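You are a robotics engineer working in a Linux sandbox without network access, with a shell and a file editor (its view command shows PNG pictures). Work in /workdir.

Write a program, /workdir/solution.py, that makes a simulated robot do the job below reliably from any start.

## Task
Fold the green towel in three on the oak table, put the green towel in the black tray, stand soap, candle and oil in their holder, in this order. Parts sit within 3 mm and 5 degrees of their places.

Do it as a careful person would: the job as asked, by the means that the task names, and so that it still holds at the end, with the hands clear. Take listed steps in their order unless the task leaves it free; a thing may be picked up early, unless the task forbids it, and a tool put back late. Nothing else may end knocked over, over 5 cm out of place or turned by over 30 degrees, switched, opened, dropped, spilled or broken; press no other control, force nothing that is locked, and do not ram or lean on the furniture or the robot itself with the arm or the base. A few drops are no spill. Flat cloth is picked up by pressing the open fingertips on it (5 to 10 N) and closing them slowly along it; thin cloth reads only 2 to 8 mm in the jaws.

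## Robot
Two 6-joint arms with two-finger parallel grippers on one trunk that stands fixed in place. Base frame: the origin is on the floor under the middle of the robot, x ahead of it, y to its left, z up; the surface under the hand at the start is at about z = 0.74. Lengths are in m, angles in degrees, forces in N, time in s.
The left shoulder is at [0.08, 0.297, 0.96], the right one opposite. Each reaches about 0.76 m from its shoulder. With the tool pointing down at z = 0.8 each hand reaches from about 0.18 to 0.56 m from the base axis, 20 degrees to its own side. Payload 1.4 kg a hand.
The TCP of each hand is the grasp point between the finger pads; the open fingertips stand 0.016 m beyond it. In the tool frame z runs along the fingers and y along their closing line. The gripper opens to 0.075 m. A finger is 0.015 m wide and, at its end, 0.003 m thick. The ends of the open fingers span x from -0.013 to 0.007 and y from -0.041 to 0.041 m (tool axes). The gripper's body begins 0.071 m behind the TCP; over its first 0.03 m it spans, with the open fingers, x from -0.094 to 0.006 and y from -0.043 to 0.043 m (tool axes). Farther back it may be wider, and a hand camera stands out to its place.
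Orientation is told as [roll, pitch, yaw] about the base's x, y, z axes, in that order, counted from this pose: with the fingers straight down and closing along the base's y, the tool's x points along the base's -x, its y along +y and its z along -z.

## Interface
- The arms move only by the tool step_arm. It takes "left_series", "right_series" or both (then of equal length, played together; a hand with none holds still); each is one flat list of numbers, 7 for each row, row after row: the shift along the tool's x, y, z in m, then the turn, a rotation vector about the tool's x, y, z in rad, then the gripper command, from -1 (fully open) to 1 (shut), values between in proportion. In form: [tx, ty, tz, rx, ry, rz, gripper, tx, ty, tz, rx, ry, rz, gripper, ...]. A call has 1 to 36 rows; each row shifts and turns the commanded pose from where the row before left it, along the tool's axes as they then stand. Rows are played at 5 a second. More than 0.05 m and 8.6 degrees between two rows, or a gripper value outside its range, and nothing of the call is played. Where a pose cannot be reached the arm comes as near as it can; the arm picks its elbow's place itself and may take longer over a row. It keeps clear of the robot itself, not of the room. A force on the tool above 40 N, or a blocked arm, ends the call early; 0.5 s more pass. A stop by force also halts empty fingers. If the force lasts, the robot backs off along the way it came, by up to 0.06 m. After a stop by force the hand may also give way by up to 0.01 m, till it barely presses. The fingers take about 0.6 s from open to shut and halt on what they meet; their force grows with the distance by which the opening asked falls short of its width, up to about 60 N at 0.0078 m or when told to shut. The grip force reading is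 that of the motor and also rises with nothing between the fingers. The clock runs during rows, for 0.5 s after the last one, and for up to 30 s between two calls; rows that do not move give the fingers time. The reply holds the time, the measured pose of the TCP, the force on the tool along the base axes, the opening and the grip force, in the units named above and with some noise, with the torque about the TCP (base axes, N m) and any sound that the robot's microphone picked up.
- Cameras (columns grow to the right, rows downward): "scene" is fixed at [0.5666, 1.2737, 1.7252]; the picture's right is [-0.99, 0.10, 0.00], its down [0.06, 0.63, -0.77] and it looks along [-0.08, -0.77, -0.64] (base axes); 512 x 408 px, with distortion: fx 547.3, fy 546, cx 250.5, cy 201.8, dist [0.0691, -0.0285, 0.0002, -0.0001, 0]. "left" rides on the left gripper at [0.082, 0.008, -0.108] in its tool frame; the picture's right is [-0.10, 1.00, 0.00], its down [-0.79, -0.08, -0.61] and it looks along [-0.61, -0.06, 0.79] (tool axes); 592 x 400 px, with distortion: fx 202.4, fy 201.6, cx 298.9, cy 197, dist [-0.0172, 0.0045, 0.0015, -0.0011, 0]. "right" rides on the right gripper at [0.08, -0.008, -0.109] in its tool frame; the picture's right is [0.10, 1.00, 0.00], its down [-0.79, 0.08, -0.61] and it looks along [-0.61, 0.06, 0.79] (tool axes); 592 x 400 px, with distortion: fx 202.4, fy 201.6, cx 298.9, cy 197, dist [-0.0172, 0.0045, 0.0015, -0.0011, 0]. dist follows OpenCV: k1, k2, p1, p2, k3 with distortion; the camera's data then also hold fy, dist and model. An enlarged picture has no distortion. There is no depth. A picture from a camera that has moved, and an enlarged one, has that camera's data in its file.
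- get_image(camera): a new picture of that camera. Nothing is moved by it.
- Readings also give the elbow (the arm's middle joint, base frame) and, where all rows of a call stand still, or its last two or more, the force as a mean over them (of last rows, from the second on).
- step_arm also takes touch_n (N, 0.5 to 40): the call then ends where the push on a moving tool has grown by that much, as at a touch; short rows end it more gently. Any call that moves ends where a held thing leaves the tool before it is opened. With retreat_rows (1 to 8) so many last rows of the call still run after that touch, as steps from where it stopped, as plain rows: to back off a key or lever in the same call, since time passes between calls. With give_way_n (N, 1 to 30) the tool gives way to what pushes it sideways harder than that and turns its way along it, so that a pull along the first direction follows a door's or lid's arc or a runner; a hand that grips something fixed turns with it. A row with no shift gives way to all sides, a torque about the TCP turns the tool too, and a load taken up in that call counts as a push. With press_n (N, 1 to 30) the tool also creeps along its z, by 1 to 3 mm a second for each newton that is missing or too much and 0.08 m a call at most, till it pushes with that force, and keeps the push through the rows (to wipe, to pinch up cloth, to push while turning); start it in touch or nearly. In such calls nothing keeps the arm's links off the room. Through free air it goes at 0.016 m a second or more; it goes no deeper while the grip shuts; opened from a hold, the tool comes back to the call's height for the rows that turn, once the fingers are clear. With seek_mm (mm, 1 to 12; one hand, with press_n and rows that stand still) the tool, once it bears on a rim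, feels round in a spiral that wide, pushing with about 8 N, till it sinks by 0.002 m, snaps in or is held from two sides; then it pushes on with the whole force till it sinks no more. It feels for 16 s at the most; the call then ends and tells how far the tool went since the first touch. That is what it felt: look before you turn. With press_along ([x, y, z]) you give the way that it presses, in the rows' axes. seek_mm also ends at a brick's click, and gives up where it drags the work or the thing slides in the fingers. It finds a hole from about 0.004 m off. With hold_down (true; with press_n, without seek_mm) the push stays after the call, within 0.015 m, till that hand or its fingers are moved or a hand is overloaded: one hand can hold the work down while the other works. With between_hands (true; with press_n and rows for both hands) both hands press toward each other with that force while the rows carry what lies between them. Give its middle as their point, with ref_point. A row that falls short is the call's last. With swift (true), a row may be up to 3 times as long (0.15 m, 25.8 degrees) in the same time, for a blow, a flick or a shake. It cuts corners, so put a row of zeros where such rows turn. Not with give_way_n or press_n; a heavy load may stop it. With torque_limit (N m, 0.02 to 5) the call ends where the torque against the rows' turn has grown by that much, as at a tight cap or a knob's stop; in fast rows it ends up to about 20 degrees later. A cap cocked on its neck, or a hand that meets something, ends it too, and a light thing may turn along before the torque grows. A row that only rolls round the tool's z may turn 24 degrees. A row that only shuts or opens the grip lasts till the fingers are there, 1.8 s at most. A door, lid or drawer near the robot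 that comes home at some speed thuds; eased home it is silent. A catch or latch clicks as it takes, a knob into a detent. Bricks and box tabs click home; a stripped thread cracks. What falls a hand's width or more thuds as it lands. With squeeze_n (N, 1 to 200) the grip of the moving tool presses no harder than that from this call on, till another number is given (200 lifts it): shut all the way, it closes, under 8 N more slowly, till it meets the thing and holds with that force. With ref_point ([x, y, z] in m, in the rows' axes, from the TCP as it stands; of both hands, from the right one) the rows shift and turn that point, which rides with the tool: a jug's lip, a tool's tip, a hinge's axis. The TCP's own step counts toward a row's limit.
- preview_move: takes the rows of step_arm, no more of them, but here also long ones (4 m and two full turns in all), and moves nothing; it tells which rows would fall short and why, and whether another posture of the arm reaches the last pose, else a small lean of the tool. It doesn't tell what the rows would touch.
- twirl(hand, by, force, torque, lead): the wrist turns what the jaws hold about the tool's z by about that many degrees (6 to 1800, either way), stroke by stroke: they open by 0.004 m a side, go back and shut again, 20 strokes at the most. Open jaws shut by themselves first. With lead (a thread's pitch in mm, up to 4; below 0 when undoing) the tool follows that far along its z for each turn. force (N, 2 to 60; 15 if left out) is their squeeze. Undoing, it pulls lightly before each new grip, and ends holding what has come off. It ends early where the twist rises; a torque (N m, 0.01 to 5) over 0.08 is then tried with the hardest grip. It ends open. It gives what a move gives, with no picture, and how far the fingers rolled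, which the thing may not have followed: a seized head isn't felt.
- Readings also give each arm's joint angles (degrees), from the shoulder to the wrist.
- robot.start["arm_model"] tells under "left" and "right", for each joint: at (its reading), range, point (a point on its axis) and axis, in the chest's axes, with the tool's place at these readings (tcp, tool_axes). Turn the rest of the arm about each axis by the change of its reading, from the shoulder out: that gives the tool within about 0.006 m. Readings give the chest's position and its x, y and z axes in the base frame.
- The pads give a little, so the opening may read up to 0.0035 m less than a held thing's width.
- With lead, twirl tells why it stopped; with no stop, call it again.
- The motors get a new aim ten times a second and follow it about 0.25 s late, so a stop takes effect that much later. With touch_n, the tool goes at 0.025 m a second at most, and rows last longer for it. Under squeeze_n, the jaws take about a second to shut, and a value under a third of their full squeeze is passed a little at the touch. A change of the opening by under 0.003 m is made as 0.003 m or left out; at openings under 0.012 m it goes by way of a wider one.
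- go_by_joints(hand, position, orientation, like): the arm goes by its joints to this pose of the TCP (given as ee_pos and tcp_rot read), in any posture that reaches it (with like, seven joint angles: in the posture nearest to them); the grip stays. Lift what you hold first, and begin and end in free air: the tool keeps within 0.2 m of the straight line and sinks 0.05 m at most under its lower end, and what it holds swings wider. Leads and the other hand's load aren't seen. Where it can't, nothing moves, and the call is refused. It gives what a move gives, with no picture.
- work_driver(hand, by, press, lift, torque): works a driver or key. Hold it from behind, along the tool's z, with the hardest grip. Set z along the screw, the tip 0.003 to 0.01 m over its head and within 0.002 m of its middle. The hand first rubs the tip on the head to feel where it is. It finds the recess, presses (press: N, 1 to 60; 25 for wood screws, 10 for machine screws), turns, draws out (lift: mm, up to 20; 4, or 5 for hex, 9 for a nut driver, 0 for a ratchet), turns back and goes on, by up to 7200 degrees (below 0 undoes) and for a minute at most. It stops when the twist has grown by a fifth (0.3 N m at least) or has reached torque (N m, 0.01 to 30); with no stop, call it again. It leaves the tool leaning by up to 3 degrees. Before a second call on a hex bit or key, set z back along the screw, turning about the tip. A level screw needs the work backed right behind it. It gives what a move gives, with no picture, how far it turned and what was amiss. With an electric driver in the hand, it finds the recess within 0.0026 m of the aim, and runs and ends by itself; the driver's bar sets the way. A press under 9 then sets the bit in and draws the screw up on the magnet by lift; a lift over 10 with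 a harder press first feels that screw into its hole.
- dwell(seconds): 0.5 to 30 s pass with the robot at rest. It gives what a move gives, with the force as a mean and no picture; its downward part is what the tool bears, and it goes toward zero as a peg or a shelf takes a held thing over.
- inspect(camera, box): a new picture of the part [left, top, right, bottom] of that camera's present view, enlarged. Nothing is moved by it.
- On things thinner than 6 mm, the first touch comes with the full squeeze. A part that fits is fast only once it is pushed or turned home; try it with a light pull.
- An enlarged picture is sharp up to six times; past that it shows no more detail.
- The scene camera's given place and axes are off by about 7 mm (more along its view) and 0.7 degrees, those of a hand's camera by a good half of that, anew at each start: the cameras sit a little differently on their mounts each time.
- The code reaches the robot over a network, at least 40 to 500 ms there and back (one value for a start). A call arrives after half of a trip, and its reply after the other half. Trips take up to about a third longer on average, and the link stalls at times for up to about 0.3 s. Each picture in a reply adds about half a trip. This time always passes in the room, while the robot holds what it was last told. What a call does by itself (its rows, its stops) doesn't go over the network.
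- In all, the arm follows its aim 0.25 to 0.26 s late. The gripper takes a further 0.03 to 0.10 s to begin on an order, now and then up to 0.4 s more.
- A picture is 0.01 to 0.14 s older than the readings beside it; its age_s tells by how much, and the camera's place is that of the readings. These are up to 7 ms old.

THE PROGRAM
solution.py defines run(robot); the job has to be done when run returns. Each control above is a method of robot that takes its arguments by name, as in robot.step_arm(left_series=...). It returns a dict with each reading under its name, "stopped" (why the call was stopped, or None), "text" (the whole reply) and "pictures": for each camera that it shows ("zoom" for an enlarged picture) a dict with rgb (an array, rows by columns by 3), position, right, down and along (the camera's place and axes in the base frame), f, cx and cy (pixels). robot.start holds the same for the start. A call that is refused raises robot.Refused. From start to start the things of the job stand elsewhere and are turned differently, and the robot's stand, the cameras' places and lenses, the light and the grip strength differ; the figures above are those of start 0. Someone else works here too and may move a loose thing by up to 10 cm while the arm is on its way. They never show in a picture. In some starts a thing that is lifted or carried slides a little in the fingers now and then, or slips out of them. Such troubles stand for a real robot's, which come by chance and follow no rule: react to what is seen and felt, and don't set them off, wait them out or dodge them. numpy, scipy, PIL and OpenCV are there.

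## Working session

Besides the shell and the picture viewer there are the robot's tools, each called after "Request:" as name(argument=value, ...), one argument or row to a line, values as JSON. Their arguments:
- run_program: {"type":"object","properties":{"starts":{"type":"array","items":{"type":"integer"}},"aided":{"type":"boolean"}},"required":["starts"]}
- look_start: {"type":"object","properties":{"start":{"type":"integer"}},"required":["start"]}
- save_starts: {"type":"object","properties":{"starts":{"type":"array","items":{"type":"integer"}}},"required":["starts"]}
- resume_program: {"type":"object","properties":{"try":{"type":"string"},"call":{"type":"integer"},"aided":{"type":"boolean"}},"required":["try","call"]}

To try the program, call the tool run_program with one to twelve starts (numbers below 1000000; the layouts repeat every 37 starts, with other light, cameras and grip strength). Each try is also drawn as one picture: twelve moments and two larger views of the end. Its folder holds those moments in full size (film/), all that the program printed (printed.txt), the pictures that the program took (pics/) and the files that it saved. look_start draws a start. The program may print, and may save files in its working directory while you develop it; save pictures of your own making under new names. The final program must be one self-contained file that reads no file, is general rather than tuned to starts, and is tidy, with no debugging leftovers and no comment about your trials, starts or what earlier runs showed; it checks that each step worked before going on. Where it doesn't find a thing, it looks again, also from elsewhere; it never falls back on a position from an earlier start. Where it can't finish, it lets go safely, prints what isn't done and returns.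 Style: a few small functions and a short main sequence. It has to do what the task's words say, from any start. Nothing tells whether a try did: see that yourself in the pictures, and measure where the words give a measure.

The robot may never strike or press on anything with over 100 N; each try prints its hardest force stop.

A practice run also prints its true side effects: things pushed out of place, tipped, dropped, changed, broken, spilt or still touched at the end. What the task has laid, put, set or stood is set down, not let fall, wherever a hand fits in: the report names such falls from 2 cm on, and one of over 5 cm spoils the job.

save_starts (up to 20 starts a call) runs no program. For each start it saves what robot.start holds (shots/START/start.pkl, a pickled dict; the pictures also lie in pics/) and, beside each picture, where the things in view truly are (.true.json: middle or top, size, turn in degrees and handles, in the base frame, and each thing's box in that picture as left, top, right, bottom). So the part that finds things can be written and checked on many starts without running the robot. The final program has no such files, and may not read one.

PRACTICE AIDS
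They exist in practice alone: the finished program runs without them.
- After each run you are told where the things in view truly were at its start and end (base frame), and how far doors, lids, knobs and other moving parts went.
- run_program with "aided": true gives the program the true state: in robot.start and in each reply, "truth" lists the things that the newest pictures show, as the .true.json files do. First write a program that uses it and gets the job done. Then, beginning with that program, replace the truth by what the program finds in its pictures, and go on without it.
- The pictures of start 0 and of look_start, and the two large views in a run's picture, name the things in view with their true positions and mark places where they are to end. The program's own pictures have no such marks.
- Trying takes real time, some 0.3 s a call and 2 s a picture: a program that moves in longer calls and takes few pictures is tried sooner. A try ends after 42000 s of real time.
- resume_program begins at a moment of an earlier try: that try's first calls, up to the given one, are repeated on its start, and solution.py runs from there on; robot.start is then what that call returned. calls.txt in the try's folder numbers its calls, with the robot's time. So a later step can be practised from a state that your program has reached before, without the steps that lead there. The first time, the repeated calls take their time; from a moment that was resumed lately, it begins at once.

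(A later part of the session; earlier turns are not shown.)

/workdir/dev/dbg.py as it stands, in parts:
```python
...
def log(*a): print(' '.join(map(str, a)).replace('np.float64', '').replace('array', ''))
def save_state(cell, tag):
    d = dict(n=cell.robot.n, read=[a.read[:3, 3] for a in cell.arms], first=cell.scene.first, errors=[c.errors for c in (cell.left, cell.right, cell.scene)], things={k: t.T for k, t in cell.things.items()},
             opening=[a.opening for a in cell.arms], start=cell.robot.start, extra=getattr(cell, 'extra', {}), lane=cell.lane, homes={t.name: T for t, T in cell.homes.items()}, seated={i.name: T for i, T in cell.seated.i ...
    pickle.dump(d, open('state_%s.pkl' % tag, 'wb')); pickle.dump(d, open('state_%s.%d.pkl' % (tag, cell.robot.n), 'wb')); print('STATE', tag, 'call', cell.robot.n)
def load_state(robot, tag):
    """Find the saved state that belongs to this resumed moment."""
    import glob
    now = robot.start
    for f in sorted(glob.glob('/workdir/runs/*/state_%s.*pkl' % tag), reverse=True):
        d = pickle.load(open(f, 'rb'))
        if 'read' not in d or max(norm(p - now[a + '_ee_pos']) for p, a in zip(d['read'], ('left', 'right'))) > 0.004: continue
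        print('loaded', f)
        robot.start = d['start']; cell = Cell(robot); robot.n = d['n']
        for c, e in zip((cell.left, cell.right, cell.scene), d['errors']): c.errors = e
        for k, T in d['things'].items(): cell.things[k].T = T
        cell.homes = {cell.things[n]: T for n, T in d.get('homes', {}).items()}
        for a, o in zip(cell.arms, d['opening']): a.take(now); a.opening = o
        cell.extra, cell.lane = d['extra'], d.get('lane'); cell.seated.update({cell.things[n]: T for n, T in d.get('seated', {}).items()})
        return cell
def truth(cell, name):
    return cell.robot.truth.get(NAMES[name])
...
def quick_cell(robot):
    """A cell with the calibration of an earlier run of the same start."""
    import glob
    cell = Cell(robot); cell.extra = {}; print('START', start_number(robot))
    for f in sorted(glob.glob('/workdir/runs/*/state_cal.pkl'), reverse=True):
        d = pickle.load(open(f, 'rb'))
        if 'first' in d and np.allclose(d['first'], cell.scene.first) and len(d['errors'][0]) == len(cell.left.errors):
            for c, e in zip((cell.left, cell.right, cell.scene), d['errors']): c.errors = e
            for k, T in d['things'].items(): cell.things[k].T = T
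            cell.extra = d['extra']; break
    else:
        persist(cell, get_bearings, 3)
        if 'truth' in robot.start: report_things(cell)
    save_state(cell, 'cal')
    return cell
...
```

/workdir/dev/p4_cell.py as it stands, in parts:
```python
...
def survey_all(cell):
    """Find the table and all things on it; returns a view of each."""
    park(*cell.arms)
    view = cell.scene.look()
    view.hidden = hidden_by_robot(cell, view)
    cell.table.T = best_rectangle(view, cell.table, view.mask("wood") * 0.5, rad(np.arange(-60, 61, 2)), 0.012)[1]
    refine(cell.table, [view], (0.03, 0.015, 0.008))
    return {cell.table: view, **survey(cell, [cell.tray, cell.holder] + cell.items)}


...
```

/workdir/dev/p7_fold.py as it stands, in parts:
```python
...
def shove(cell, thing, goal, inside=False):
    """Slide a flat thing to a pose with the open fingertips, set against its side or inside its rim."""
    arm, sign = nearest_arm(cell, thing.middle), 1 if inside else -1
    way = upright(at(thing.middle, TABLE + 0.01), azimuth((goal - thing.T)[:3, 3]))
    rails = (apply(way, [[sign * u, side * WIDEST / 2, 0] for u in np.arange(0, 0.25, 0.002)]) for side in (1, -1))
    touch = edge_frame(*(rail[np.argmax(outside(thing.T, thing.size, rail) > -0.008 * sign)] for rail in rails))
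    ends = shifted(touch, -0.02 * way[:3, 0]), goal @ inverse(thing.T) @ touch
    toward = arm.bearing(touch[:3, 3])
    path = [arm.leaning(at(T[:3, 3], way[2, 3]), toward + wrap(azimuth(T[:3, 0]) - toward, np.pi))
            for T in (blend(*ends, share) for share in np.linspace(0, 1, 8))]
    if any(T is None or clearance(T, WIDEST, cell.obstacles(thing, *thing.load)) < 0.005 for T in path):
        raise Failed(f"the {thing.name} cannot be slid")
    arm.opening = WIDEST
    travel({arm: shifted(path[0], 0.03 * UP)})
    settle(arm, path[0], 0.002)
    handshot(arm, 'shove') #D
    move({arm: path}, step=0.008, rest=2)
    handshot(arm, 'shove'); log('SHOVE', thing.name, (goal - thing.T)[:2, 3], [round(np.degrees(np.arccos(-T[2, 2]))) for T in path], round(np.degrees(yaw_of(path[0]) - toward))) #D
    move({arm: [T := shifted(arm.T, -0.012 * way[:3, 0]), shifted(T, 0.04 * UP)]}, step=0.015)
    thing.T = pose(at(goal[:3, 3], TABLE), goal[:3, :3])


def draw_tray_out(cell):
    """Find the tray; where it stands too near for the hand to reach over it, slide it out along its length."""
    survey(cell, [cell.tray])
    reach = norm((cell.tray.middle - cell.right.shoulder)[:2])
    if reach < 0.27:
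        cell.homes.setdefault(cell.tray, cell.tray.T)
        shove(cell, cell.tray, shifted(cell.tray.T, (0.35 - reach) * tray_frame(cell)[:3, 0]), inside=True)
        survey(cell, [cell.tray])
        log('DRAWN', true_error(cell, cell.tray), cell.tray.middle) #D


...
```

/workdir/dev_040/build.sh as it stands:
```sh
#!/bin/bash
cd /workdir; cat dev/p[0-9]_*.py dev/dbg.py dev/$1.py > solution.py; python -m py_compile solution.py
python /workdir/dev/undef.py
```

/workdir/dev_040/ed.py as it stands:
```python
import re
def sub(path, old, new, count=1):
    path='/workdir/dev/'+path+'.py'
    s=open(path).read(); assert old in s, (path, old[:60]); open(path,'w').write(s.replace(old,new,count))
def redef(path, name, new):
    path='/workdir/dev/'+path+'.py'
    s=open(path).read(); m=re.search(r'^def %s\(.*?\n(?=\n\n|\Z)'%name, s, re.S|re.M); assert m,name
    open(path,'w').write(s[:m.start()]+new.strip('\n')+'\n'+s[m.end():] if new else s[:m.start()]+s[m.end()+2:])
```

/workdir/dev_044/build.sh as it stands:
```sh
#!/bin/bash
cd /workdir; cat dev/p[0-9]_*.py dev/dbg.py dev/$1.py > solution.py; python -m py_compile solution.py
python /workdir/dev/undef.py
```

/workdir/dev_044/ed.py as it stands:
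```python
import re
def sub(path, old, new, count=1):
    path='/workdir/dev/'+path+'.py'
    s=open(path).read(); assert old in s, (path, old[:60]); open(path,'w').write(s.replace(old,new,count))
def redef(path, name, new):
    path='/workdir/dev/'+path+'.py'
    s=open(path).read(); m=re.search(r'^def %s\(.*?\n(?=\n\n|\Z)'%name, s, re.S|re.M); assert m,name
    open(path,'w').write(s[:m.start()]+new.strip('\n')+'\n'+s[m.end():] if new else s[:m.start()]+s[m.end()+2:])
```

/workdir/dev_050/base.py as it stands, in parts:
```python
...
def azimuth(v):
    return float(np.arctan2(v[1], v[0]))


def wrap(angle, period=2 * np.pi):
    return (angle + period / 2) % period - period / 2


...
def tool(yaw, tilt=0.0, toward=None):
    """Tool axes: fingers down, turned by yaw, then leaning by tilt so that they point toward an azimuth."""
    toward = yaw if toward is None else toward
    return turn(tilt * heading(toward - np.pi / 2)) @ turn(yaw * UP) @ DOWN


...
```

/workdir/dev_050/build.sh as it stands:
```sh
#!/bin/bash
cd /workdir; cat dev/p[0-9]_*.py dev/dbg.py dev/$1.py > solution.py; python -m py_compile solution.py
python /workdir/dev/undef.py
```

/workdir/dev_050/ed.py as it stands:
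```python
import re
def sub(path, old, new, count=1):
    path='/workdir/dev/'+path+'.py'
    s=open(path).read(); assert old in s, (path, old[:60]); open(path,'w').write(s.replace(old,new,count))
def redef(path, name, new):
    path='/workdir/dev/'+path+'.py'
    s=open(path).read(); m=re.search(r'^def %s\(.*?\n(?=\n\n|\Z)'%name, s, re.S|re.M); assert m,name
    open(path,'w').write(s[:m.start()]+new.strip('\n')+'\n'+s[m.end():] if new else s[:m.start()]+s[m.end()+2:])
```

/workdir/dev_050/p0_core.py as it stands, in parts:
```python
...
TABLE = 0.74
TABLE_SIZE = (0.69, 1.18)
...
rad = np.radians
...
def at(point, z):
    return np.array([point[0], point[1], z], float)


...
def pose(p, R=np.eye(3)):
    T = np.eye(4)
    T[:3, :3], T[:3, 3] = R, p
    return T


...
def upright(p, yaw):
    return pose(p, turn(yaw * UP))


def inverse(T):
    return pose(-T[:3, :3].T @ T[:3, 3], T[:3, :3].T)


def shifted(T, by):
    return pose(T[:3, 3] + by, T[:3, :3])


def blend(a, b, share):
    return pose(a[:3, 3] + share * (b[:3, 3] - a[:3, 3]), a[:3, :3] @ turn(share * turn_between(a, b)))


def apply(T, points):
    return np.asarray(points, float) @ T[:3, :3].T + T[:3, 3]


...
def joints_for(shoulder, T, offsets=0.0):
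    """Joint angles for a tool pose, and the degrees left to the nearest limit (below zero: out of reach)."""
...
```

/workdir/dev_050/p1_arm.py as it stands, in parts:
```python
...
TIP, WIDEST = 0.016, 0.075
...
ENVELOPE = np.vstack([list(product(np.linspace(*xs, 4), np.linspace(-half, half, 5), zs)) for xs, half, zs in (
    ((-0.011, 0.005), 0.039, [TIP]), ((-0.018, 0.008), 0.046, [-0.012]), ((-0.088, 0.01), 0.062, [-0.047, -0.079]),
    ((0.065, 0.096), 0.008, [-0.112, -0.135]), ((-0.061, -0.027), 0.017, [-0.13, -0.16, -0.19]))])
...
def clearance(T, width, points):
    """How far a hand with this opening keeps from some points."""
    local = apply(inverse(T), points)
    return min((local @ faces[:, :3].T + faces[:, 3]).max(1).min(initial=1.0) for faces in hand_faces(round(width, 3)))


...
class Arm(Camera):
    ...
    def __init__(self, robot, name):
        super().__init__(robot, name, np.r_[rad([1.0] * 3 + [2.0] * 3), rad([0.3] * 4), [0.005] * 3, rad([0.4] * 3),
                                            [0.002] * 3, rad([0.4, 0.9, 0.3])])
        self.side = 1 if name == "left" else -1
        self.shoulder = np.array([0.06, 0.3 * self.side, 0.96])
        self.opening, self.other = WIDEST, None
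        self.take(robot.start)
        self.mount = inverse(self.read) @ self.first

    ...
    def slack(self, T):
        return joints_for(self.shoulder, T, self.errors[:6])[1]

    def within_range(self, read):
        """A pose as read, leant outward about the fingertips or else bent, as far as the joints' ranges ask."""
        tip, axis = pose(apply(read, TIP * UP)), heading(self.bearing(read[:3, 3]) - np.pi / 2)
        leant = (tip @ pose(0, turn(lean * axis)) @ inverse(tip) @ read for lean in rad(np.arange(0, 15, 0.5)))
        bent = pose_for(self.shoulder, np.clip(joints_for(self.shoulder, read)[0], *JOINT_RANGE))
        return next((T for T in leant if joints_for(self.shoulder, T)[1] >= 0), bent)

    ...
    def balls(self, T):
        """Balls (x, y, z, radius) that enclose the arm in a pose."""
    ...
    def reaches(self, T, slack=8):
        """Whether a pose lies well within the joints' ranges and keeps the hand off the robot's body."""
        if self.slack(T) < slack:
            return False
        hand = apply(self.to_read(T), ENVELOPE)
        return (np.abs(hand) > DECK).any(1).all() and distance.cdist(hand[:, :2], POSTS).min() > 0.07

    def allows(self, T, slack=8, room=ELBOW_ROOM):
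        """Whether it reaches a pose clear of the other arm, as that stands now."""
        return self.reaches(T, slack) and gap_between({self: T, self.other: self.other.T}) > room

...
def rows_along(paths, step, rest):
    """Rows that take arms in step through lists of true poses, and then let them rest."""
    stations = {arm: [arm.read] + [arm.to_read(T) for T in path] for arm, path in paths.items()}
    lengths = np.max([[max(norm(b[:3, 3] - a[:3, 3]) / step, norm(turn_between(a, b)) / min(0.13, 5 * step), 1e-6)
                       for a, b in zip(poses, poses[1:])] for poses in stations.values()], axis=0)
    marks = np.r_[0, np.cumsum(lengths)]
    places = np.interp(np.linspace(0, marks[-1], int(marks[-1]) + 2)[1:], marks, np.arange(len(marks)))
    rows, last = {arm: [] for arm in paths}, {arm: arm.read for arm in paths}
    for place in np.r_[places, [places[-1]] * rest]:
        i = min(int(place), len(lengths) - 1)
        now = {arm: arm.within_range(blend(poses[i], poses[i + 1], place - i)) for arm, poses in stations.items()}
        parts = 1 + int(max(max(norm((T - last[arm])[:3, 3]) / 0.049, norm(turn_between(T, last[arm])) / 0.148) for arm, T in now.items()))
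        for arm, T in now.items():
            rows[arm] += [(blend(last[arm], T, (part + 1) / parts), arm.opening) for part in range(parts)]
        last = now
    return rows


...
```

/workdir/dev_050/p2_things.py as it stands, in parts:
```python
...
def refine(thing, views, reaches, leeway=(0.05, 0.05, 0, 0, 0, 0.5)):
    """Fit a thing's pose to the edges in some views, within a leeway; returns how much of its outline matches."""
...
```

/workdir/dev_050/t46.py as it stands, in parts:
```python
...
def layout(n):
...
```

```bash
cd /workdir; grep -hE 'force on|blocked' runs/051_start*/log.txt | grep '#' | sed -E 's/stopped in row ([0-9]+).*\[\[/row \1 [[/' | cut -c1-200; grep -B6 -A1 '#387' runs/051_start304/log.txt | cut -c1-200; sed -n '/#352/,/#362/p' runs/051_start304/log.txt | cut -c1-160;  grep -B8 -A3 '#179' runs/051_start45/log.txt | cut -c1-160; tail -12 runs/051_start304/log.txt | cut -c1-200; grep -l "leant on" runs/*/log.txt | tail -20
```

```text
  #352 t=604/955 R31 [ 0.569 -0.524  0.769] w75.1 F[ 3 -1  1]  row 2 [[-24.3, 65.0, 0.0, 53.4, 38.8, 90.2, 7.7]]
  #387 t=664/1024 L17 [0.614 0.268 0.761] w75.1 F[0 0 9]  row 15 [[4.2, 66.7, 0.0, 51.8, 40.1, 88.8, -16.1]]
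  #179 t=390/684 R7 [ 0.687 -0.428  0.827] w47.2 F[-10   4   1]  row 6 [[-15.5, 67.6, 0.0, 42.4, 34.5, 88.3, 63.6]]
  #477 t=991/1457 R17 [ 0.558 -0.531  0.819] w75.1 F[-4  2  1]  row 17 [[-25.0, 61.7, 0.0, 48.1, 49.3, 90.9, 5.3]]
  #482 t=1003/1463 R17 [ 0.558 -0.532  0.818] w75.1 F[ 1 -1  0]  row 17 [[-25.1, 61.4, 0.0, 48.9, 48.3, 91.1, 5.4]]
  #487 t=1015/1470 R17 [ 0.56  -0.53   0.808] w75.1 F[2 0 0]  row 17 [[-25.0, 61.8, 0.0, 50.3, 46.3, 90.5, 5.3]]
  #361 t=744/1138 R4 [ 0.56  -0.528  0.817] w74.9 F[-2  2  2]  row 1 [[-24.7, 62.3, 0.0, 47.2, 49.5, 90.6, 5.4]]
  #366 t=756/1145 R17 [ 0.566 -0.525  0.817] w74.9 F[-1  1  2]  row 17 [[-24.2, 62.8, 0.0, 46.2, 49.3, 91.1, 7.2]]
  #372 t=769/1153 R3 [ 0.567 -0.524  0.804] w74.9 F[1 1 1]  row 2 [[-24.1, 63.3, 0.0, 48.5, 46.4, 90.7, 6.5]]
AWAY holder [-0.097  0.01 ] -13.692940251185309 [0.9 0.8 0.  0.1]
  #381 t=656/1016 L21 [0.586 0.265 0.798] w75.1 F[-9  1  0]   ['stops so far: 1, the hardest at 40 N'] 
  #382 t=657/1017 L3 [0.6   0.268 0.776] w75.1 F[-4  0  9]   ['stops so far: 1, the hardest at 40 N'] 
  #383 t=658/1018 L2 [0.58  0.262 0.758] w75.1 F[-1  0  1]   ['stops so far: 1, the hardest at 40 N'] 
  #384 t=659/1019 L2 [0.585 0.264 0.765] w75.1 F[-8  1  1]   ['stops so far: 1, the hardest at 40 N'] 
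  #385 t=660/1020 L2 [0.589 0.265 0.769] w75.1 F[-7  1  0]   ['stops so far: 1, the hardest at 40 N'] 
  #387 t=664/1024 L17 [0.614 0.268 0.761] w75.1 F[0 0 9]  stopped in row 15 (left hand): the force on the tool passed its limit at 43 N (the readings are from after the ['stops so far: 2, the hardest 
Trouble: a move was stopped: stopped in row 15 (left hand): the force on the tool passed its limit at 43 N (the readings are from after the stop); the commanded pose is now the measured one
  #352 t=604/955 R31 [ 0.569 -0.524  0.769] w75.1 F[ 3 -1  1]  stopped in row 2 (right hand): the force on the tool passed its limit at 40 N (the readings are f
Trouble: a move was stopped: stopped in row 2 (right hand): the force on the tool passed its limit at 40 N (the readings are from after the stop); the commanded
FAILED a move was stopped: stopped in row 2 (right hand): the force on the tool passed its limit at 40 N (the readings are from after the stop); the commanded p
  #353 t=606/956 L4 [0.015 0.549 1.03 ] w75.1 F[0 0 0] R4 [ 0.57  -0.525  0.769] w75.1 F[1 0 2] {'squeeze_n': 200}  ['stops so far: 1, the hardest at 40 N'] 
STATE fail call 353
  #354 t=610/958 R18 [ 0.021 -0.564  1.022] w75.1 F[-1 -2  2]   ['stops so far: 1, the hardest at 40 N'] 
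TRAYFIT 1.0 [-0.     0.002]
AWAY tray [ 0.183 -0.095] 0.7060511783274891 [ 3.7 -2.2  0.   0. ]
  #357 t=615/962 R17 [ 0.571 -0.524  0.802] w74.7 F[-10   7   3]   ['stops so far: 1, the hardest at 40 N'] 
  #358 t=616/962 R3 [ 0.571 -0.524  0.769] w74.7 F[-12  11   9]   ['stops so far: 1, the hardest at 40 N'] 
  #359 t=617/963 R2 [ 0.571 -0.525  0.769] w74.4 F[-13  16  13]   ['stops so far: 1, the hardest at 40 N'] 
  #360 t=618/964 R2 [ 0.572 -0.526  0.768] w74.4 F[-10  15  15]   ['stops so far: 1, the hardest at 40 N'] 
  #361 t=619/964 R2 [ 0.572 -0.526  0.768] w74.4 F[-11  18  14]   ['stops so far: 1, the hardest at 40 N'] 
  #363 t=626/983 R31 [ 0.483 -0.502  0.759] w74.7 F[ 9 -4 13]   ['the right forearm leant on something, up to 15 N', 'stops so far: 1, the hardest at 40 N'] 
Trouble: a hand did not get where it was sent
FAILED a hand did not get where it was sent ['put_back', 'shove', 'move']
  #364 t=628/984 L4 [0.015 0.549 1.03 ] w75.1 F[0 0 0] R4 [ 0.483 -0.502  0.759] w74.7 F[ 9 -4 12] {'squeeze_n': 200}  ['stops so far: 1, the hardest at 40 N'] 
STATE fail call 364
  #365 t=632/988 R16 [ 0.06  -0.587  1.092] w75.1 F[ 0 -2  1]   ['right hand out of reach, approached as far as the arm can: row 16 (row 16: joint 4 at its end 
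OFF 0.079
  #366 t=633/989 R3 [ 0.018 -0.547  1.029] w75.1 F[ 0 -4  2]   ['stops so far: 1, the hardest at 40 N'] 
TRAYFIT 0.41 [-0.011 -0.002]
AWAY tray [ 0.079 -0.051] -1.929844269412264 [2.4 1.3 0.  0. ]
  #369 t=637/992 R14 [ 0.471 -0.512  0.795] w75.1 F[-1  0  3]   ['stops so far: 1, the hardest at 40 N'] 
  #370 t=638/993 R3 [ 0.467 -0.511  0.766] w75.1 F[1 1 0]   ['stops so far: 1, the hardest at 40 N'] 
  #371 t=640/993 R2 [ 0.469 -0.512  0.765] w75.1 F[ 8 -4 -1]   ['stops so far: 1, the hardest at 40 N'] 
  #373 t=644/1005 R17 [ 0.379 -0.465  0.767] w75.1 F[ 3 -2  1]   ['stops so far: 1, the hardest at 40 N'] 
SHOVE tray [-0.079  0.051] [0, 0, 0, 0, 0, 0, 0, 0] 1
  #375 t=645/1008 R4 [ 0.381 -0.465  0.805] w75.1 F[ 0  1 -1]   ['stops so far: 1, the hardest at 40 N'] 
  #376 t=649/1009 R12 [ 0.023 -0.557  1.03 ] w75.1 F[ 0 -2  2]   ['stops so far: 1, the hardest at 40 N'] 
TRAYFIT 0.86 [ 0.014 -0.01 ]
AWAY tray [ 0.014 -0.01 ] 0.9571714687256333 [2.  1.9 0.  0. ]
find holder scene 0.89 1.0
AWAY holder [-0.097  0.01 ] -13.692940251185309 [0.9 0.8 0.  0.1]
  #381 t=656/1016 L21 [0.586 0.265 0.798] w75.1 F[-9  1  0]   ['stops so far: 1, the hardest at 40 N'] 
  #382 t=657/1017 L3 [0.6   0.268 0.776] w75.1 F[-4  0  9]   ['stops so far: 1, the hardest at 40 N'] 
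  #383 t=658/1018 L2 [0.58  0.262 0.758] w75.1 F[-1  0  1]   ['stops so far: 1, the hardest at 40 N'] 
  #384 t=659/1019 L2 [0.585 0.264 0.765] w75.1 F[-8  1  1]   ['stops so far: 1, the hardest at 40 N'] 
  #385 t=660/1020 L2 [0.589 0.265 0.769] w75.1 F[-7  1  0]   ['stops so far: 1, the hardest at 40 N'] 
  #387 t=664/1024 L17 [0.614 0.268 0.761] w75.1 F[0 0 9]  stopped in row 15 (left hand): the force on the tool passed its limit at 43 N (the readings are from a
Trouble: a move was stopped: stopped in row 15 (left hand): the force on the tool passed its limit at 43 N (the readings are from after the stop); the commanded
FAILED a move was stopped: stopped in row 15 (left hand): the force on the tool passed its limit at 43 N (the readings are from after the stop); the commanded p
  #388 t=666/1025 L4 [0.614 0.268 0.761] w75.1 F[2 1 7] R4 [ 0.023 -0.557  1.03 ] w75.1 F[-1  1  0] {'squeeze_n': 200}  ['stops so far: 2, the hardest at 43 N']
STATE fail call 388
  #389 t=671/1028 L22 [0.012 0.55  0.999] w75.1 F[-1  1  1]   ['stops so far: 2, the hardest at 43 N'] 
RESULT [('soap', ([ 1.1, -1.2]), (0.016), (0.0)), ('candle', ([1.5, 1.4]), (0.0155), (1.0)), ('oil', ([-3.2,  5.1]), (0.017), (-63.0))] ([[62, 0, 16], [-62, 0, 
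  #169 t=375/623 L2 [ 0.397 -0.069  1.094] w4.0 F[ 2 -3  2] R2 [ 0.493 -0.46   1.133] w3.4 F[-3  3 -4]    
  #170 t=376/628 L2 [ 0.395 -0.06   1.093] w4.0 F[ 2 -3  1] R2 [ 0.493 -0.469  1.133] w3.4 F[-3  2 -4]    
  #171 t=378/633 L2 [ 0.395 -0.055  1.096] w4.0 F[ 3 -4  2] R2 [ 0.494 -0.472  1.133] w3.2 F[-4  4 -4]    
  #172 t=379/638 L2 [ 0.395 -0.051  1.101] w4.0 F[-2 -3 -2] R2 [ 0.493 -0.476  1.13 ] w3.2 F[6 0 5]    
  #173 t=380/642 L2 [ 0.396 -0.058  1.096] w4.0 F[-4  1 -3] R2 [ 0.494 -0.469  1.13 ] w3.2 F[ 3 -1  4]    
S 428 l:c1@30 r:c2@26
  #177 t=387/669 L20 [ 0.6   -0.027  0.795] w4.0 F[ 1 -1  1] R20 [ 0.71  -0.431  0.844] w2.9 F[-8  8 11]    
FLAP 0.268
  #179 t=390/684 R7 [ 0.687 -0.428  0.827] w47.2 F[-10   4   1]  stopped in row 6 (right hand): the force on the tool passed its limit at 51 N (the readings are
  #180 t=391/689 R3 [ 0.688 -0.429  0.922] w55.1 F[1 0 0]   ['stops so far: 1, the hardest at 51 N'] 
  #181 t=396/700 R16 [ 0.394 -0.107  0.962] w55.1 F[6 4 2]   ['stops so far: 1, the hardest at 51 N'] 
  #185 t=399/711 R5 [ 0.374 -0.071  0.858] w46.1 F[2 2 0]   ['stops so far: 1, the hardest at 51 N'] 
  #381 t=656/1016 L21 [0.586 0.265 0.798] w75.1 F[-9  1  0]   ['stops so far: 1, the hardest at 40 N'] 
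  #382 t=657/1017 L3 [0.6   0.268 0.776] w75.1 F[-4  0  9]   ['stops so far: 1, the hardest at 40 N'] 
  #383 t=658/1018 L2 [0.58  0.262 0.758] w75.1 F[-1  0  1]   ['stops so far: 1, the hardest at 40 N'] 
  #384 t=659/1019 L2 [0.585 0.264 0.765] w75.1 F[-8  1  1]   ['stops so far: 1, the hardest at 40 N'] 
  #385 t=660/1020 L2 [0.589 0.265 0.769] w75.1 F[-7  1  0]   ['stops so far: 1, the hardest at 40 N'] 
  #387 t=664/1024 L17 [0.614 0.268 0.761] w75.1 F[0 0 9]  stopped in row 15 (left hand): the force on the tool passed its limit at 43 N (the readings are from after the ['stops so far: 2, the hardest 
Trouble: a move was stopped: stopped in row 15 (left hand): the force on the tool passed its limit at 43 N (the readings are from after the stop); the commanded pose is now the measured one
FAILED a move was stopped: stopped in row 15 (left hand): the force on the tool passed its limit at 43 N (the readings are from after the stop); the commanded pose is now the measured one ['put_back',
  #388 t=666/1025 L4 [0.614 0.268 0.761] w75.1 F[2 1 7] R4 [ 0.023 -0.557  1.03 ] w75.1 F[-1  1  0] {'squeeze_n': 200}  ['stops so far: 2, the hardest at 43 N'] 
STATE fail call 388
  #389 t=671/1028 L22 [0.012 0.55  0.999] w75.1 F[-1  1  1]   ['stops so far: 2, the hardest at 43 N'] 
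RESULT [('soap', ([ 1.1, -1.2]), (0.016), (0.0)), ('candle', ([1.5, 1.4]), (0.0155), (1.0)), ('oil', ([-3.2,  5.1]), (0.017), (-63.0))] ([[62, 0, 16], [-62, 0, 17], [41, 294, 18], [-92, 286, 21]], 0.3
runs/015_start3/log.txt
runs/018_start19/log.txt
runs/018_start26/log.txt
runs/021_start10/log.txt
runs/021_start15/log.txt
runs/021_start24/log.txt
runs/033_start16/log.txt
runs/035_start29/log.txt
runs/043_start40/log.txt
runs/051_start304/log.txt
runs/051_start45/log.txt
runs/051_start8/log.txt
```

```bash
cd /workdir; python - <<'EOF'
import cv2,glob,numpy as np
a=cv2.imread('runs/051_start8/film.png')[600:,:640]
fs=sorted(glob.glob('runs/051_start304/dbg_*shove.png'))
ims=[cv2.resize(cv2.imread(f),(260,200)) for f in (fs[0],fs[1],fs[-2],fs[-1])]
b=np.vstack([np.hstack(ims[:2]),np.hstack(ims[2:])])
cv2.imwrite('tmp/a.png',np.hstack([a,b]))
EOF
grep -h "leant on" runs/03*/log.txt runs/04*/log.txt | cut -c1-260
```

```text
  #78 t=160/596 R15 [ 0.354 -0.02   0.889] w46.4 F[ 2 -9 -3]   ['right hand out of reach, approached as far as the arm can: row 12 (row 12: the arm would meet the other arm; short by 0.024 m and 2.0 degrees)', 'the right forearm leant on something, up to 13 N'
  #79 t=161/601 R4 [ 0.354 -0.019  0.888] w46.4 F[ 1 -8 -2]   ['right hand out of reach, approached as far as the arm can: row 1 (row 1: the arm would meet the other arm; short by 0.025 m and 1.0 degrees)', 'the right forearm leant on something, up to 10 N'] [
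  #53 t=98/409 R20 [0.344 0.087 0.946] w45.6 F[6 3 4]   ['right hand out of reach, approached as far as the arm can: row 5 (row 5: the arm would meet the other arm; short by 0.005 m and 6.0 degrees)', 'the right forearm leant on something, up to 5 N'] [[55.1, 
  #69 t=130/217 L29 [0.71  0.467 0.905] w44.8 F[ 4  0 -1]  stopped in row 6 (left hand): the arm was blocked; the commanded pose is now the measured one ['the left forearm leant on something, up to 11 N', 'stops so far: 1'] [[-8.8, 90.1, 0.0, 57.0, -86.4, 127.
  #70 t=132/219 L4 [0.71  0.467 0.903] w74.9 F[1 1 0] R4 [ 0.012 -0.539  1.029] w75.0 F[ 0 -1 -2] {'squeeze_n': 200}  ['the left forearm leant on something, up to 7 N', 'stops so far: 1'] 
```

View /workdir/tmp/a.png

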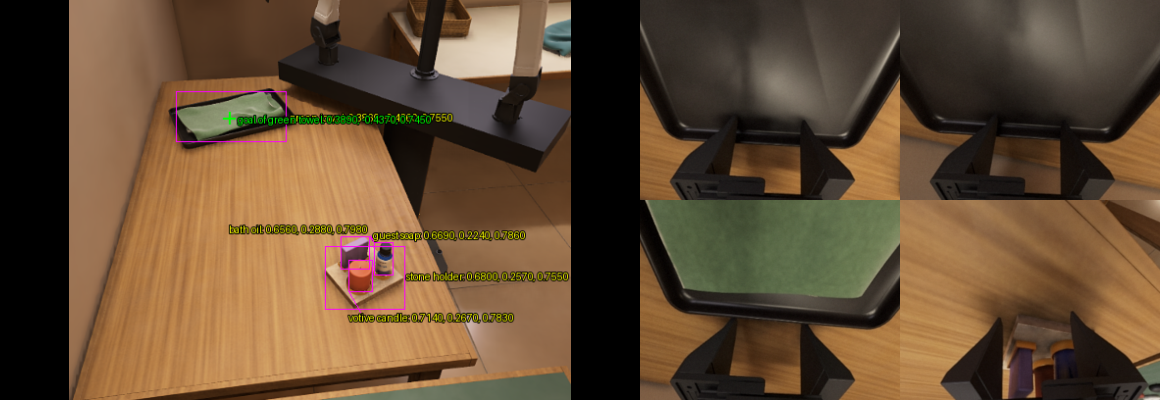

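```bash
cd /workdir; python - <<'EOF'
import sys
sys.argv=['x']
exec(open('/workdir/dev/t46.py').read())
c=layout(8); a=c.right
for j,p in [([-24.3, 65.0, 0.0, 53.4, 38.8, 90.2, 7.7],[0.569,-0.524,0.769]),([-15.5, 67.6, 0.0, 42.4, 34.5, 88.3, 63.6],[0.687,-0.428,0.827]),([-25.0, 61.7, 0.0, 48.1, 49.3, 90.9, 5.3],[0.558,-0.531,0.819]),([-24.2, 62.8, 0.0, 46.2, 49.3, 91.1, 7.2],[0.566,-0.525,0.817])]:
    T=pose(p,tool(rad(j[0]-j[6]),rad(180-j[1]-j[3]-j[4]),rad(j[0])))
    b=a.balls(T); e=apply(inverse(c.table.T),b[:,:3])[:,0]+b[:,3]-0.345
    print(np.degrees(joints_for(a.shoulder,T)[0]).round(), e.argmax(), e.max().round(3), (apply(inverse(c.table.T)@T,ENVELOPE)[:,0].max()-0.345).round(3))
print(TABLE_SIZE, c.table.T)
print(sorted(set(round(0.345-apply(inverse(layout(n).table.T),[0.06,-0.3,0.9])[0],2) for n in range(37))))
EOF
sed -n '150,184p;264,300p;316,400p' dev/p5_towel.py
```

```text
[-24.  65.  40.  39.   0.  -8.] 0 -0.069 -0.495
[-15.  68.  29.  35.  -0. -64.] 0 -0.069 -0.504
[-25.  62.  34.  50.   0.  -5.] 0 -0.069 -0.496
[-25.  63.  33.  49.   0.  -7.] 0 -0.069 -0.496
(0.69, 1.18) [[-0.707 -0.707  0.     0.534]
 [ 0.707 -0.707  0.    -0.152]
 [ 0.     0.     1.     0.74 ]
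 [ 0.     0.     0.     1.   ]]
[np.float64(-0.23), np.float64(-0.18), np.float64(-0.13), np.float64(-0.08), np.float64(0.11), np.float64(0.88)]

def tipped_apart(poses):
    """The poses of both hands, tipped away from each other about their fingertips till the arms are clear."""
    def tipped(arm, T, rotation):
        U = pose(apply(T, TIP * UP), turn(arm.side * rotation) @ T[:3, :3]) @ pose(-TIP * UP)
        return U if arm.reaches(U, 3) else T

    best = poses
    for angle, axis in product(rad(range(0, 45, 3)), rad((180, 135, 90))):
        best = max(best, {arm: tipped(arm, T, angle * heading(axis)) for arm, T in poses.items()}, key=gap_between)
        if gap_between(best) > 2 * ELBOW_ROOM:
            break
    return best


def stations_along(arm, route, yaw):
    """Poses that lead the fingertips through some points while the hand turns to a yaw and leans as it must."""
    route = [arm.tip] + list(route)
    points = np.vstack([np.linspace(a, b, 7)[1:] for a, b in zip(route, route[1:])])
    start = wrap(yaw_of(arm.T) - arm.bearing(arm.tip))
    end = start if yaw is None else wrap(yaw - arm.bearing(points[-1]))
    twists = np.clip(np.interp(np.arange(len(points)), [-1, min(11, len(points) - 1)], [start, end]), -1.85, 1.85)
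    poses = [arm.leaning(point, arm.bearing(point) + twist) for point, twist in zip(points, twists)]
    if any(T is None for T in poses):
        raise Failed(f"the {arm.name} hand cannot reach along its way")
    return poses


def carry(routes, yaws=None, step=0.035, rest=0):
    """Lead the fingertips of one hand, or of both in step, through lists of points."""
    paths = {arm: stations_along(arm, route, (yaws or {}).get(arm)) for arm, route in routes.items()}
    if len(paths) == 2:
        pairs = [tipped_apart(dict(zip(paths, poses))) for poses in zip(*paths.values())]
        paths = {arm: [pair[arm] for pair in pairs] for arm in paths}
    move(paths, step=step, rest=rest)

# ---------------------------------------------------------------- opening the towel

DRAW_OUT = [[0.3, 0, 0.2], [0.43, 0, 0.22]]
FLAPS = [[-0.21, 0, 0.34], [-0.26, 0, 0.27], [-0.16, 0, 0.19], [-0.06, 0, 0.09], [0, 0, 0.035]]


def best_tip(cell, arm, tips, flaw, leeway):
    """The tip with the least flaw among those that a hand can pinch."""
    for tip in sorted(tips, key=flaw):
        if tip_pose(cell, arm, tip, 0, leeway) is not None:
            return tip
    raise Failed("no corner of the towel is within reach")


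def slide(cell, start, goal):
    """Press two fingertips on the towel and push it across the table."""
    arm = nearest_arm(cell, start)
    near = min(0.64 - norm((start - arm.shoulder)[:2]), 0) * heading(arm.bearing(start))
    path = [arm.leaning(at(point + near, TABLE + 0.04), arm.bearing(start)) for point in np.linspace(start, goal, 6)]
    if any(T is None for T in path):
        raise Failed("the towel is out of reach")
    park(arm.other)
    arm.opening = 0.05
    travel({arm: path[0]}, rest=1)
    press([arm], 5, [0.05] * 8)
    sunk = (arm.tip[2] - TABLE - 0.04) * UP
    log('SLIDE', arm.name, start[:2], goal[:2], round(arm.tip[2] - TABLE, 3)) #D
    play(rows_along({arm: [shifted(T, sunk) for T in path]}, 0.012, 1), press_n=5)
    move({arm: [arm.raised(arm.T, CLEAR)]})


def heap_place(cell):
    place = apply(cell.lane, [0.06, np.clip(0.06 - cell.lane[1, 3], -0.04, 0.09), 0])
    return place - np.clip(norm((place - cell.left.shoulder)[:2]) - 0.46, 0, 0.09) * heading(cell.left.bearing(place))


def take_from_tray(cell, point):
    arm = cell.right
    T = pinch_pose(cell, arm, point + 0.02 * UP, arm.bearing(point), 90)
    if T is None:
        raise Failed("the towel is out of reach")
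    travel({arm: arm.raised(T, CLEAR)})
    pinch({arm: T}, 0.055)
    move({arm: [arm.raised(arm.T, CLEAR)]})
    put_down(cell)


def fetch_heap(cell):
    """Bring the towel to where both hands reach it well; returns its plan."""
    goal, plan = heap_place(cell), find_towel(cell)
    for _ in range(3):
        points = plan.grid[plan.mask]
        middle = at(points[np.argmin(np.linalg.norm(points - points.mean(0), axis=1))], TABLE)
        if outside(cell.tray.T, TRAY_SIZE, middle) < 0.03:
            take_from_tray(cell, middle)
        elif norm(middle - goal) > max(0.045, 1.3 * plan.area):
            slide(cell, middle, goal)
        else:
            break
        plan = find_towel(cell)
    return plan


def draw_out(cell):
    """Draw the heap out by a tip at its far right; returns the far corner that trails behind, and the hand's twist to the cloth."""
    arm, plan = cell.right, fetch_heap(cell)
    tip = best_tip(cell, arm, plan.tips, lambda tip: tip.bulk + 0.2 * tip.bluntness + tip.point @ [-1.2, 1.2, 0], 90)
    end = at(plan.outline[np.argmax(np.linalg.norm(plan.outline - tip.point, axis=1))], TABLE)
    show_plan(cell, plan, 'heap', [tip.point]) #D
    twist = pinch_tip(cell, arm, tip, 0, 90)
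    away = upright(end, np.clip(azimuth(tip.point - end), -rad(100), -rad(65)))
    carry({arm: [arm.tip + 0.06 * UP, *apply(away, DRAW_OUT)]}, {arm: azimuth(-away[:3, 0]) + twist}, step=0.025)
    plan = plan_round(cell, apply(away, [0.12, 0, 0]), [look_down(cell.left, apply(away, [0.1, 0.04, 0]), 0.25)])
    tip = min(plan.tips, key=lambda tip: tip.point @ away[:3, :2] @ [1, -1.4] + 0.2 * tip.bluntness)
    show_plan(cell, plan, 'trail', [tip.point]); log('END', tip.point[:2].round(2), round(np.degrees(azimuth(tip.inward))), round(tip.bluntness, 2), corner_error(cell, tip.point)) #D
    return tip, twist


def lay_flap(cell, twists):
    """Stretch the towel between the hands and lay it down trailing toward the robot; returns where its left corner is due."""
    def both(points):
        return {cell.left: points, cell.right: points - span * end[:3, 1] + 0.03 * UP}

    end = upright(apply(cell.lane, [0.25, np.clip(0.07 - cell.lane[1, 3], -0.07, 0.05), 0]), azimuth(cell.lane[:3, 0]) / 2 + rad(14))
    end = shifted(end, min(0.64 - norm((end[:3, 3] - cell.left.shoulder)[:2]), 0) * heading(cell.left.bearing(end[:3, 3])))
    way, span = apply(end, FLAPS), norm(cell.left.tip - cell.right.tip) - 0.01
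    yaws = {arm: azimuth(-arm.side * end[:3, 1]) + twist for arm, twist in zip(cell.arms, twists)}
    carry({arm: [arm.tip + 0.1 * UP, *route] for arm, route in both(way[:1]).items()}, yaws, rest=2)
    span = stretch(cell, 0.52) - 0.02
    corners(cell, 'diag', way[0] + [0.05, -0.2, -0.1], 0.36) #D
    carry(both(way), yaws, step=0.025)
    return end @ pose([-0.24, -0.03, 0])


def flap_tip(cell, arm, place):
    """The corner that lies about where it is due, as a free hand sees it."""
    views = []
    for shift in ([0, 0, 0], [-0.02, 0.08, 0]):
        views.append(look_down(arm, apply(place, shift), 0.22))
        plan = plan_round(cell, apply(place, [0.1, -0.1, 0]), views)
        tip = plan.corner_near(place[:3, 3], place[:3, 0] - 0.6 * place[:3, 1], 0.14)
        show_plan(cell, plan, 'flaps', [tip.point] if tip else []) #D
        if tip is not None:
            return tip
        views.append(arm.other.look())
    raise Failed("no second corner of the towel lies open")


def take_short_edge(cell):
    """Open the crumpled towel till the hands hold both ends of a short edge, pinched from the same face."""
    left, right = cell.arms
    tip, twist = draw_out(cell)
    place = lay_flap(cell, (pinch_tip(cell, left, tip, -rad(45), 15) - rad(45), twist))
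    d = np.sort(np.linalg.norm(corners(cell) - left.tip, axis=1)); log('FLAP', d[1].round(3)) #D
    let_go(right)
    pinch_tip(cell, right, flap_tip(cell, right, place), rad(45), 30)
```

```bash
cd /workdir; python - <<'EOF'
import sys
sys.argv=['x']
exec(open('/workdir/dev/t46.py').read())
c=layout(8); a=c.right; W=c.table.T@upright(0,np.pi)
for j,p in [([-24.3, 65.0, 0.0, 53.4, 38.8, 90.2, 7.7],[0.569,-0.524,0.769]),([-15.5, 67.6, 0.0, 42.4, 34.5, 88.3, 63.6],[0.687,-0.428,0.827]),([-25.0, 61.7, 0.0, 48.1, 49.3, 90.9, 5.3],[0.558,-0.531,0.819]),([-24.2, 62.8, 0.0, 46.2, 49.3, 91.1, 7.2],[0.566,-0.525,0.817])]:
    T=pose(p,tool(rad(j[0]-j[6]),rad(180-j[1]-j[3]-j[4]),rad(j[0])))
    b=a.balls(T); e=apply(inverse(W),b[:,:3])[:,0]+b[:,3]-0.345
    print(e.argmax(), e.max().round(3), (apply(inverse(W)@T,ENVELOPE)[:,0].max()-0.345).round(3))
EOF
```

```text
10 0.019 0.02
12 0.003 0.027
10 0.022 0.02
10 0.021 0.02
```

```bash
cd /workdir/dev; python - <<'EOF'
from ed import *
sub('p1_arm','''        self.opening, self.other = WIDEST, None
''','''        self.opening, self.other, self.wall = WIDEST, None, pose([2.0, 0, 0])
''')
sub('p1_arm','''keeps the hand off the robot's body."""
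        if self.slack(T) < slack:
''','''keeps the hand off the wall and the robot's body."""
        if self.slack(T) < slack or apply(inverse(self.wall) @ T, ENVELOPE)[:, 0].max() > 0:
''')
sub('p1_arm','''    def allows(''','''    def off_wall(self, T):
        """A pose, drawn back till the whole arm is on this side of the wall."""
        balls = np.vstack([self.balls(T), np.pad(apply(T, ENVELOPE), ((0, 0), (0, 1)))])
        return shifted(T, -(apply(inverse(self.wall), balls[:, :3])[:, 0] + balls[:, 3]).max(initial=0) * self.wall[:3, 0])

    def allows(''')
sub('p1_arm','now = {arm: arm.within_range(blend(poses[i], poses[i + 1], place - i))','now = {arm: arm.within_range(arm.off_wall(blend(poses[i], poses[i + 1], place - i)))')
sub('p4_cell','''    refine(cell.table, [view], (0.03, 0.015, 0.008))
''','''    refine(cell.table, [view], (0.03, 0.015, 0.008))
    cell.left.wall = cell.right.wall = cell.table.T @ pose([TABLE_SIZE[0] / 2, 0, 0])
''')
sub('dbg','''    save_state(cell, 'cal')''','''    cell.left.wall = cell.right.wall = cell.table.T @ pose([TABLE_SIZE[0] / 2, 0, 0]); log('TABLE', cell.table.T[:2, 3], round(np.degrees(azimuth(cell.table.T[:3, 0])), 1))
    save_state(cell, 'cal')''')
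sub('dbg','''        return cell
def truth''','''        cell.left.wall = cell.right.wall = cell.table.T @ pose([TABLE_SIZE[0] / 2, 0, 0])
        return cell
def truth''')
sub('p7_fold','way = upright(at(thing.middle, TABLE + 0.01),','way = upright(at(thing.middle, TABLE + 0.007 + 0.003 * inside),')
sub('p7_fold','toward + wrap(azimuth(T[:3, 0]) - toward, np.pi))\n','toward + wrap(azimuth(T[:3, 0]) - toward, np.pi), 50 * bool(thing.load))\n')
sub('p7_fold','if any(T is None or clearance(','if any(T is None or not arm.reaches(T) or clearance(')
sub('p7_fold','(0.35 - reach)','(0.31 - reach)')
EOF
cd ..; dev/build.sh x20; grep -h "^    table" runs/04*/log.txt runs/05*/log.txt | sort | awk '{print}' | tr -d '[]' | awk '{a=($2<0?-$2:$2); if(a>4) print}' | head
```

```text
    table   4.1 -11.4 -0.3
    table   7.9 -11.7 0.1
    table   8.  -11.1 0.0
    table   8.5 -13.1 0.1
    table  -6.3 -10.3 -0.6
    table  -9.7 -13.6 0.1
    table  12.2 -11.3 -0.3
    table  13.8 -11.9 0.3
    table  6.  -9.7 -0.5
    table  6.7 -9.1 0.2
```

Request:
run_program(
  starts=[304,8,45,82,119,156],
  aided=true,
)

```text
start 304: the program ran to its end; ended at 686 s after 370 calls; force stops 3, the hardest at 50 N; side effects: none; picture: runs/052_start304/film.png
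truly, at the start (base frame, m): green towel middle [0.514, -0.101, 0.768], its own corners [[0.476, 0.019, 0.748], [0.55, -0.053, 0.743], [0.563, -0.237, 0.743], [0.589, -0.06, 0.743]], 19% lying open; oak table top [0.534, -0.152, 0.74], turned 45.0 degrees; guest tray top [0.209, -0.346, 0.745], turned -117.0 degrees; stone holder middle [0.771, 0.251, 0.755], turned 135.0 degrees; guest soap middle [0.642, 0.251, 0.77], turned 148.0 degrees; votive candle middle [0.506, 0.114, 0.767], turned -49.0 degrees; bath oil middle [0.453, 0.194, 0.782], turned 94.0 degrees; black tray middle [0.209, -0.346, 0.751], turned -117.0 degrees
truly, at the end (base frame, m): green towel middle [0.214, -0.355, 0.754], its own corners [[0.116, -0.228, 0.767], [0.372, -0.366, 0.748], [0.328, -0.496, 0.755], [0.059, -0.373, 0.767]], 37% lying open; oak table top [0.534, -0.152, 0.74], turned 45.0 degrees; guest tray top [0.22, -0.352, 0.745], turned -118.0 degrees; stone holder middle [0.686, 0.253, 0.755], turned 147.0 degrees; guest soap middle [0.667, 0.224, 0.786], turned 147.0 degrees; votive candle middle [0.72, 0.256, 0.783], turned -33.0 degrees; bath oil middle [0.669, 0.289, 0.798], turned 101.0 degrees; black tray middle [0.22, -0.352, 0.751], turned -118.0 degrees

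start 8: the program ran to its end; ended at 756 s after 350 calls; force stops 1, the hardest at 40 N; side effects: none; picture: runs/052_start8/film.png
truly, at the start (base frame, m): green towel middle [0.514, -0.101, 0.768], its own corners [[0.476, 0.019, 0.748], [0.55, -0.053, 0.743], [0.563, -0.238, 0.743], [0.589, -0.06, 0.743]], 19% lying open; oak table top [0.534, -0.152, 0.74], turned 45.0 degrees; guest tray top [0.209, -0.346, 0.745], turned -117.0 degrees; stone holder middle [0.771, 0.251, 0.755], turned 135.0 degrees; guest soap middle [0.642, 0.251, 0.77], turned 148.0 degrees; votive candle middle [0.506, 0.114, 0.767], turned -49.0 degrees; bath oil middle [0.453, 0.194, 0.782], turned 94.0 degrees; black tray middle [0.209, -0.346, 0.751], turned -117.0 degrees
truly, at the end (base frame, m): green towel middle [0.64, -0.215, 0.749], its own corners [[0.602, -0.468, 0.743], [0.735, -0.45, 0.767], [0.581, -0.048, 0.744], [0.477, 0.002, 0.746]], 63% lying open; oak table top [0.534, -0.152, 0.74], turned 45.0 degrees; guest tray top [0.209, -0.346, 0.745], turned -117.0 degrees; stone holder middle [0.771, 0.251, 0.755], turned 135.0 degrees; guest soap middle [0.642, 0.251, 0.77], turned 148.0 degrees; votive candle middle [0.556, 0.207, 0.767], turned -43.0 degrees; bath oil middle [0.453, 0.194, 0.782], turned 94.0 degrees; black tray middle [0.209, -0.346, 0.751], turned -117.0 degrees

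start 45: the program ran to its end; ended at 705 s after 336 calls; force stops 0; side effects: none; picture: runs/052_start45/film.png
truly, at the start (base frame, m): green towel middle [0.514, -0.101, 0.768], its own corners [[0.476, 0.019, 0.748], [0.55, -0.053, 0.743], [0.563, -0.238, 0.743], [0.589, -0.06, 0.743]], 19% lying open; oak table top [0.534, -0.152, 0.74], turned 45.0 degrees; guest tray top [0.209, -0.346, 0.745], turned -117.0 degrees; stone holder middle [0.771, 0.251, 0.755], turned 135.0 degrees; guest soap middle [0.642, 0.251, 0.77], turned 148.0 degrees; votive candle middle [0.506, 0.114, 0.767], turned -49.0 degrees; bath oil middle [0.453, 0.194, 0.782], turned 94.0 degrees; black tray middle [0.209, -0.346, 0.751], turned -117.0 degrees
truly, at the end (base frame, m): green towel middle [0.213, -0.357, 0.754], its own corners [[0.121, -0.23, 0.766], [0.374, -0.383, 0.753], [0.324, -0.495, 0.765], [0.058, -0.372, 0.768]], 37% lying open; oak table top [0.534, -0.152, 0.74], turned 45.0 degrees; guest tray top [0.221, -0.353, 0.745], turned -118.0 degrees; stone holder middle [0.749, 0.261, 0.755], turned 140.0 degrees; guest soap middle [0.726, 0.235, 0.786], turned 140.0 degrees; votive candle middle [0.783, 0.259, 0.783], turned -42.0 degrees; bath oil middle [0.737, 0.298, 0.798], turned 95.0 degrees; black tray middle [0.221, -0.353, 0.751], turned -118.0 degrees

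start 82: the program ran to its end; ended at 719 s after 392 calls; force stops 3, the hardest at 52 N; side effects: none; picture: runs/052_start82/film.png
truly, at the start (base frame, m): green towel middle [0.514, -0.101, 0.768], its own corners [[0.476, 0.019, 0.748], [0.55, -0.053, 0.743], [0.563, -0.238, 0.743], [0.589, -0.06, 0.743]], 19% lying open; oak table top [0.534, -0.152, 0.74], turned 45.0 degrees; guest tray top [0.209, -0.346, 0.745], turned -117.0 degrees; stone holder middle [0.771, 0.251, 0.755], turned 135.0 degrees; guest soap middle [0.642, 0.251, 0.77], turned 148.0 degrees; votive candle middle [0.506, 0.114, 0.767], turned -49.0 degrees; bath oil middle [0.453, 0.194, 0.782], turned 94.0 degrees; black tray middle [0.209, -0.346, 0.751], turned -117.0 degrees
truly, at the end (base frame, m): green towel middle [0.218, -0.362, 0.755], its own corners [[0.12, -0.242, 0.761], [0.375, -0.385, 0.752], [0.346, -0.487, 0.763], [0.068, -0.391, 0.767]], 37% lying open; oak table top [0.534, -0.152, 0.74], turned 45.0 degrees; guest tray top [0.223, -0.358, 0.745], turned -116.0 degrees; stone holder middle [0.674, 0.26, 0.755], turned 153.0 degrees; guest soap middle [0.659, 0.229, 0.786], turned 153.0 degrees; votive candle middle [0.709, 0.266, 0.783], turned 4.0 degrees; bath oil middle [0.655, 0.294, 0.798], turned 93.0 degrees; black tray middle [0.223, -0.358, 0.751], turned -116.0 degrees

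start 119: the program ran to its end; ended at 697 s after 439 calls; force stops 3, the hardest at 45 N; side effects: none; picture: runs/052_start119/film.png
truly, at the start (base frame, m): green towel middle [0.514, -0.101, 0.768], its own corners [[0.476, 0.019, 0.748], [0.55, -0.053, 0.743], [0.563, -0.238, 0.743], [0.589, -0.06, 0.743]], 19% lying open; oak table top [0.534, -0.152, 0.74], turned 45.0 degrees; guest tray top [0.209, -0.346, 0.745], turned -117.0 degrees; stone holder middle [0.771, 0.251, 0.755], turned 135.0 degrees; guest soap middle [0.642, 0.251, 0.77], turned 148.0 degrees; votive candle middle [0.506, 0.114, 0.767], turned -49.0 degrees; bath oil middle [0.453, 0.194, 0.782], turned 94.0 degrees; black tray middle [0.209, -0.346, 0.751], turned -117.0 degrees
truly, at the end (base frame, m): green towel middle [0.252, -0.37, 0.759], its own corners [[0.118, -0.301, 0.779], [0.382, -0.361, 0.75], [0.435, -0.43, 0.743], [0.324, -0.326, 0.78]], 34% lying open; oak table top [0.534, -0.152, 0.74], turned 45.0 degrees; guest tray top [0.219, -0.362, 0.745], turned -115.0 degrees; stone holder middle [0.645, 0.27, 0.755], turned 148.0 degrees; guest soap middle [0.626, 0.239, 0.786], turned 148.0 degrees; votive candle middle [0.681, 0.272, 0.783], turned -68.0 degrees; bath oil middle [0.629, 0.305, 0.798], turned 119.0 degrees; black tray middle [0.219, -0.362, 0.751], turned -115.0 degrees

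start 156: the program ran to its end; ended at 775 s after 387 calls; force stops 3, the hardest at 47 N; side effects: none; picture: runs/052_start156/film.png
truly, at the start (base frame, m): green towel middle [0.514, -0.101, 0.768], its own corners [[0.476, 0.019, 0.748], [0.55, -0.053, 0.743], [0.563, -0.238, 0.743], [0.589, -0.06, 0.743]], 19% lying open; oak table top [0.534, -0.152, 0.74], turned 45.0 degrees; guest tray top [0.209, -0.346, 0.745], turned -117.0 degrees; stone holder middle [0.771, 0.251, 0.755], turned 135.0 degrees; guest soap middle [0.642, 0.251, 0.77], turned 148.0 degrees; votive candle middle [0.506, 0.114, 0.767], turned -49.0 degrees; bath oil middle [0.453, 0.194, 0.782], turned 94.0 degrees; black tray middle [0.209, -0.346, 0.751], turned -117.0 degrees
truly, at the end (base frame, m): green towel middle [0.22, -0.358, 0.754], its own corners [[0.129, -0.234, 0.758], [0.378, -0.39, 0.749], [0.335, -0.489, 0.761], [0.064, -0.374, 0.764]], 37% lying open; oak table top [0.534, -0.152, 0.74], turned 45.0 degrees; guest tray top [0.225, -0.356, 0.745], turned -118.0 degrees; stone holder middle [0.686, 0.254, 0.755], turned 146.0 degrees; guest soap middle [0.666, 0.225, 0.786], turned 146.0 degrees; votive candle middle [0.72, 0.256, 0.783], turned -31.0 degrees; bath oil middle [0.67, 0.289, 0.798], turned 88.0 degrees; black tray middle [0.225, -0.356, 0.751], turned -118.0 degrees
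```

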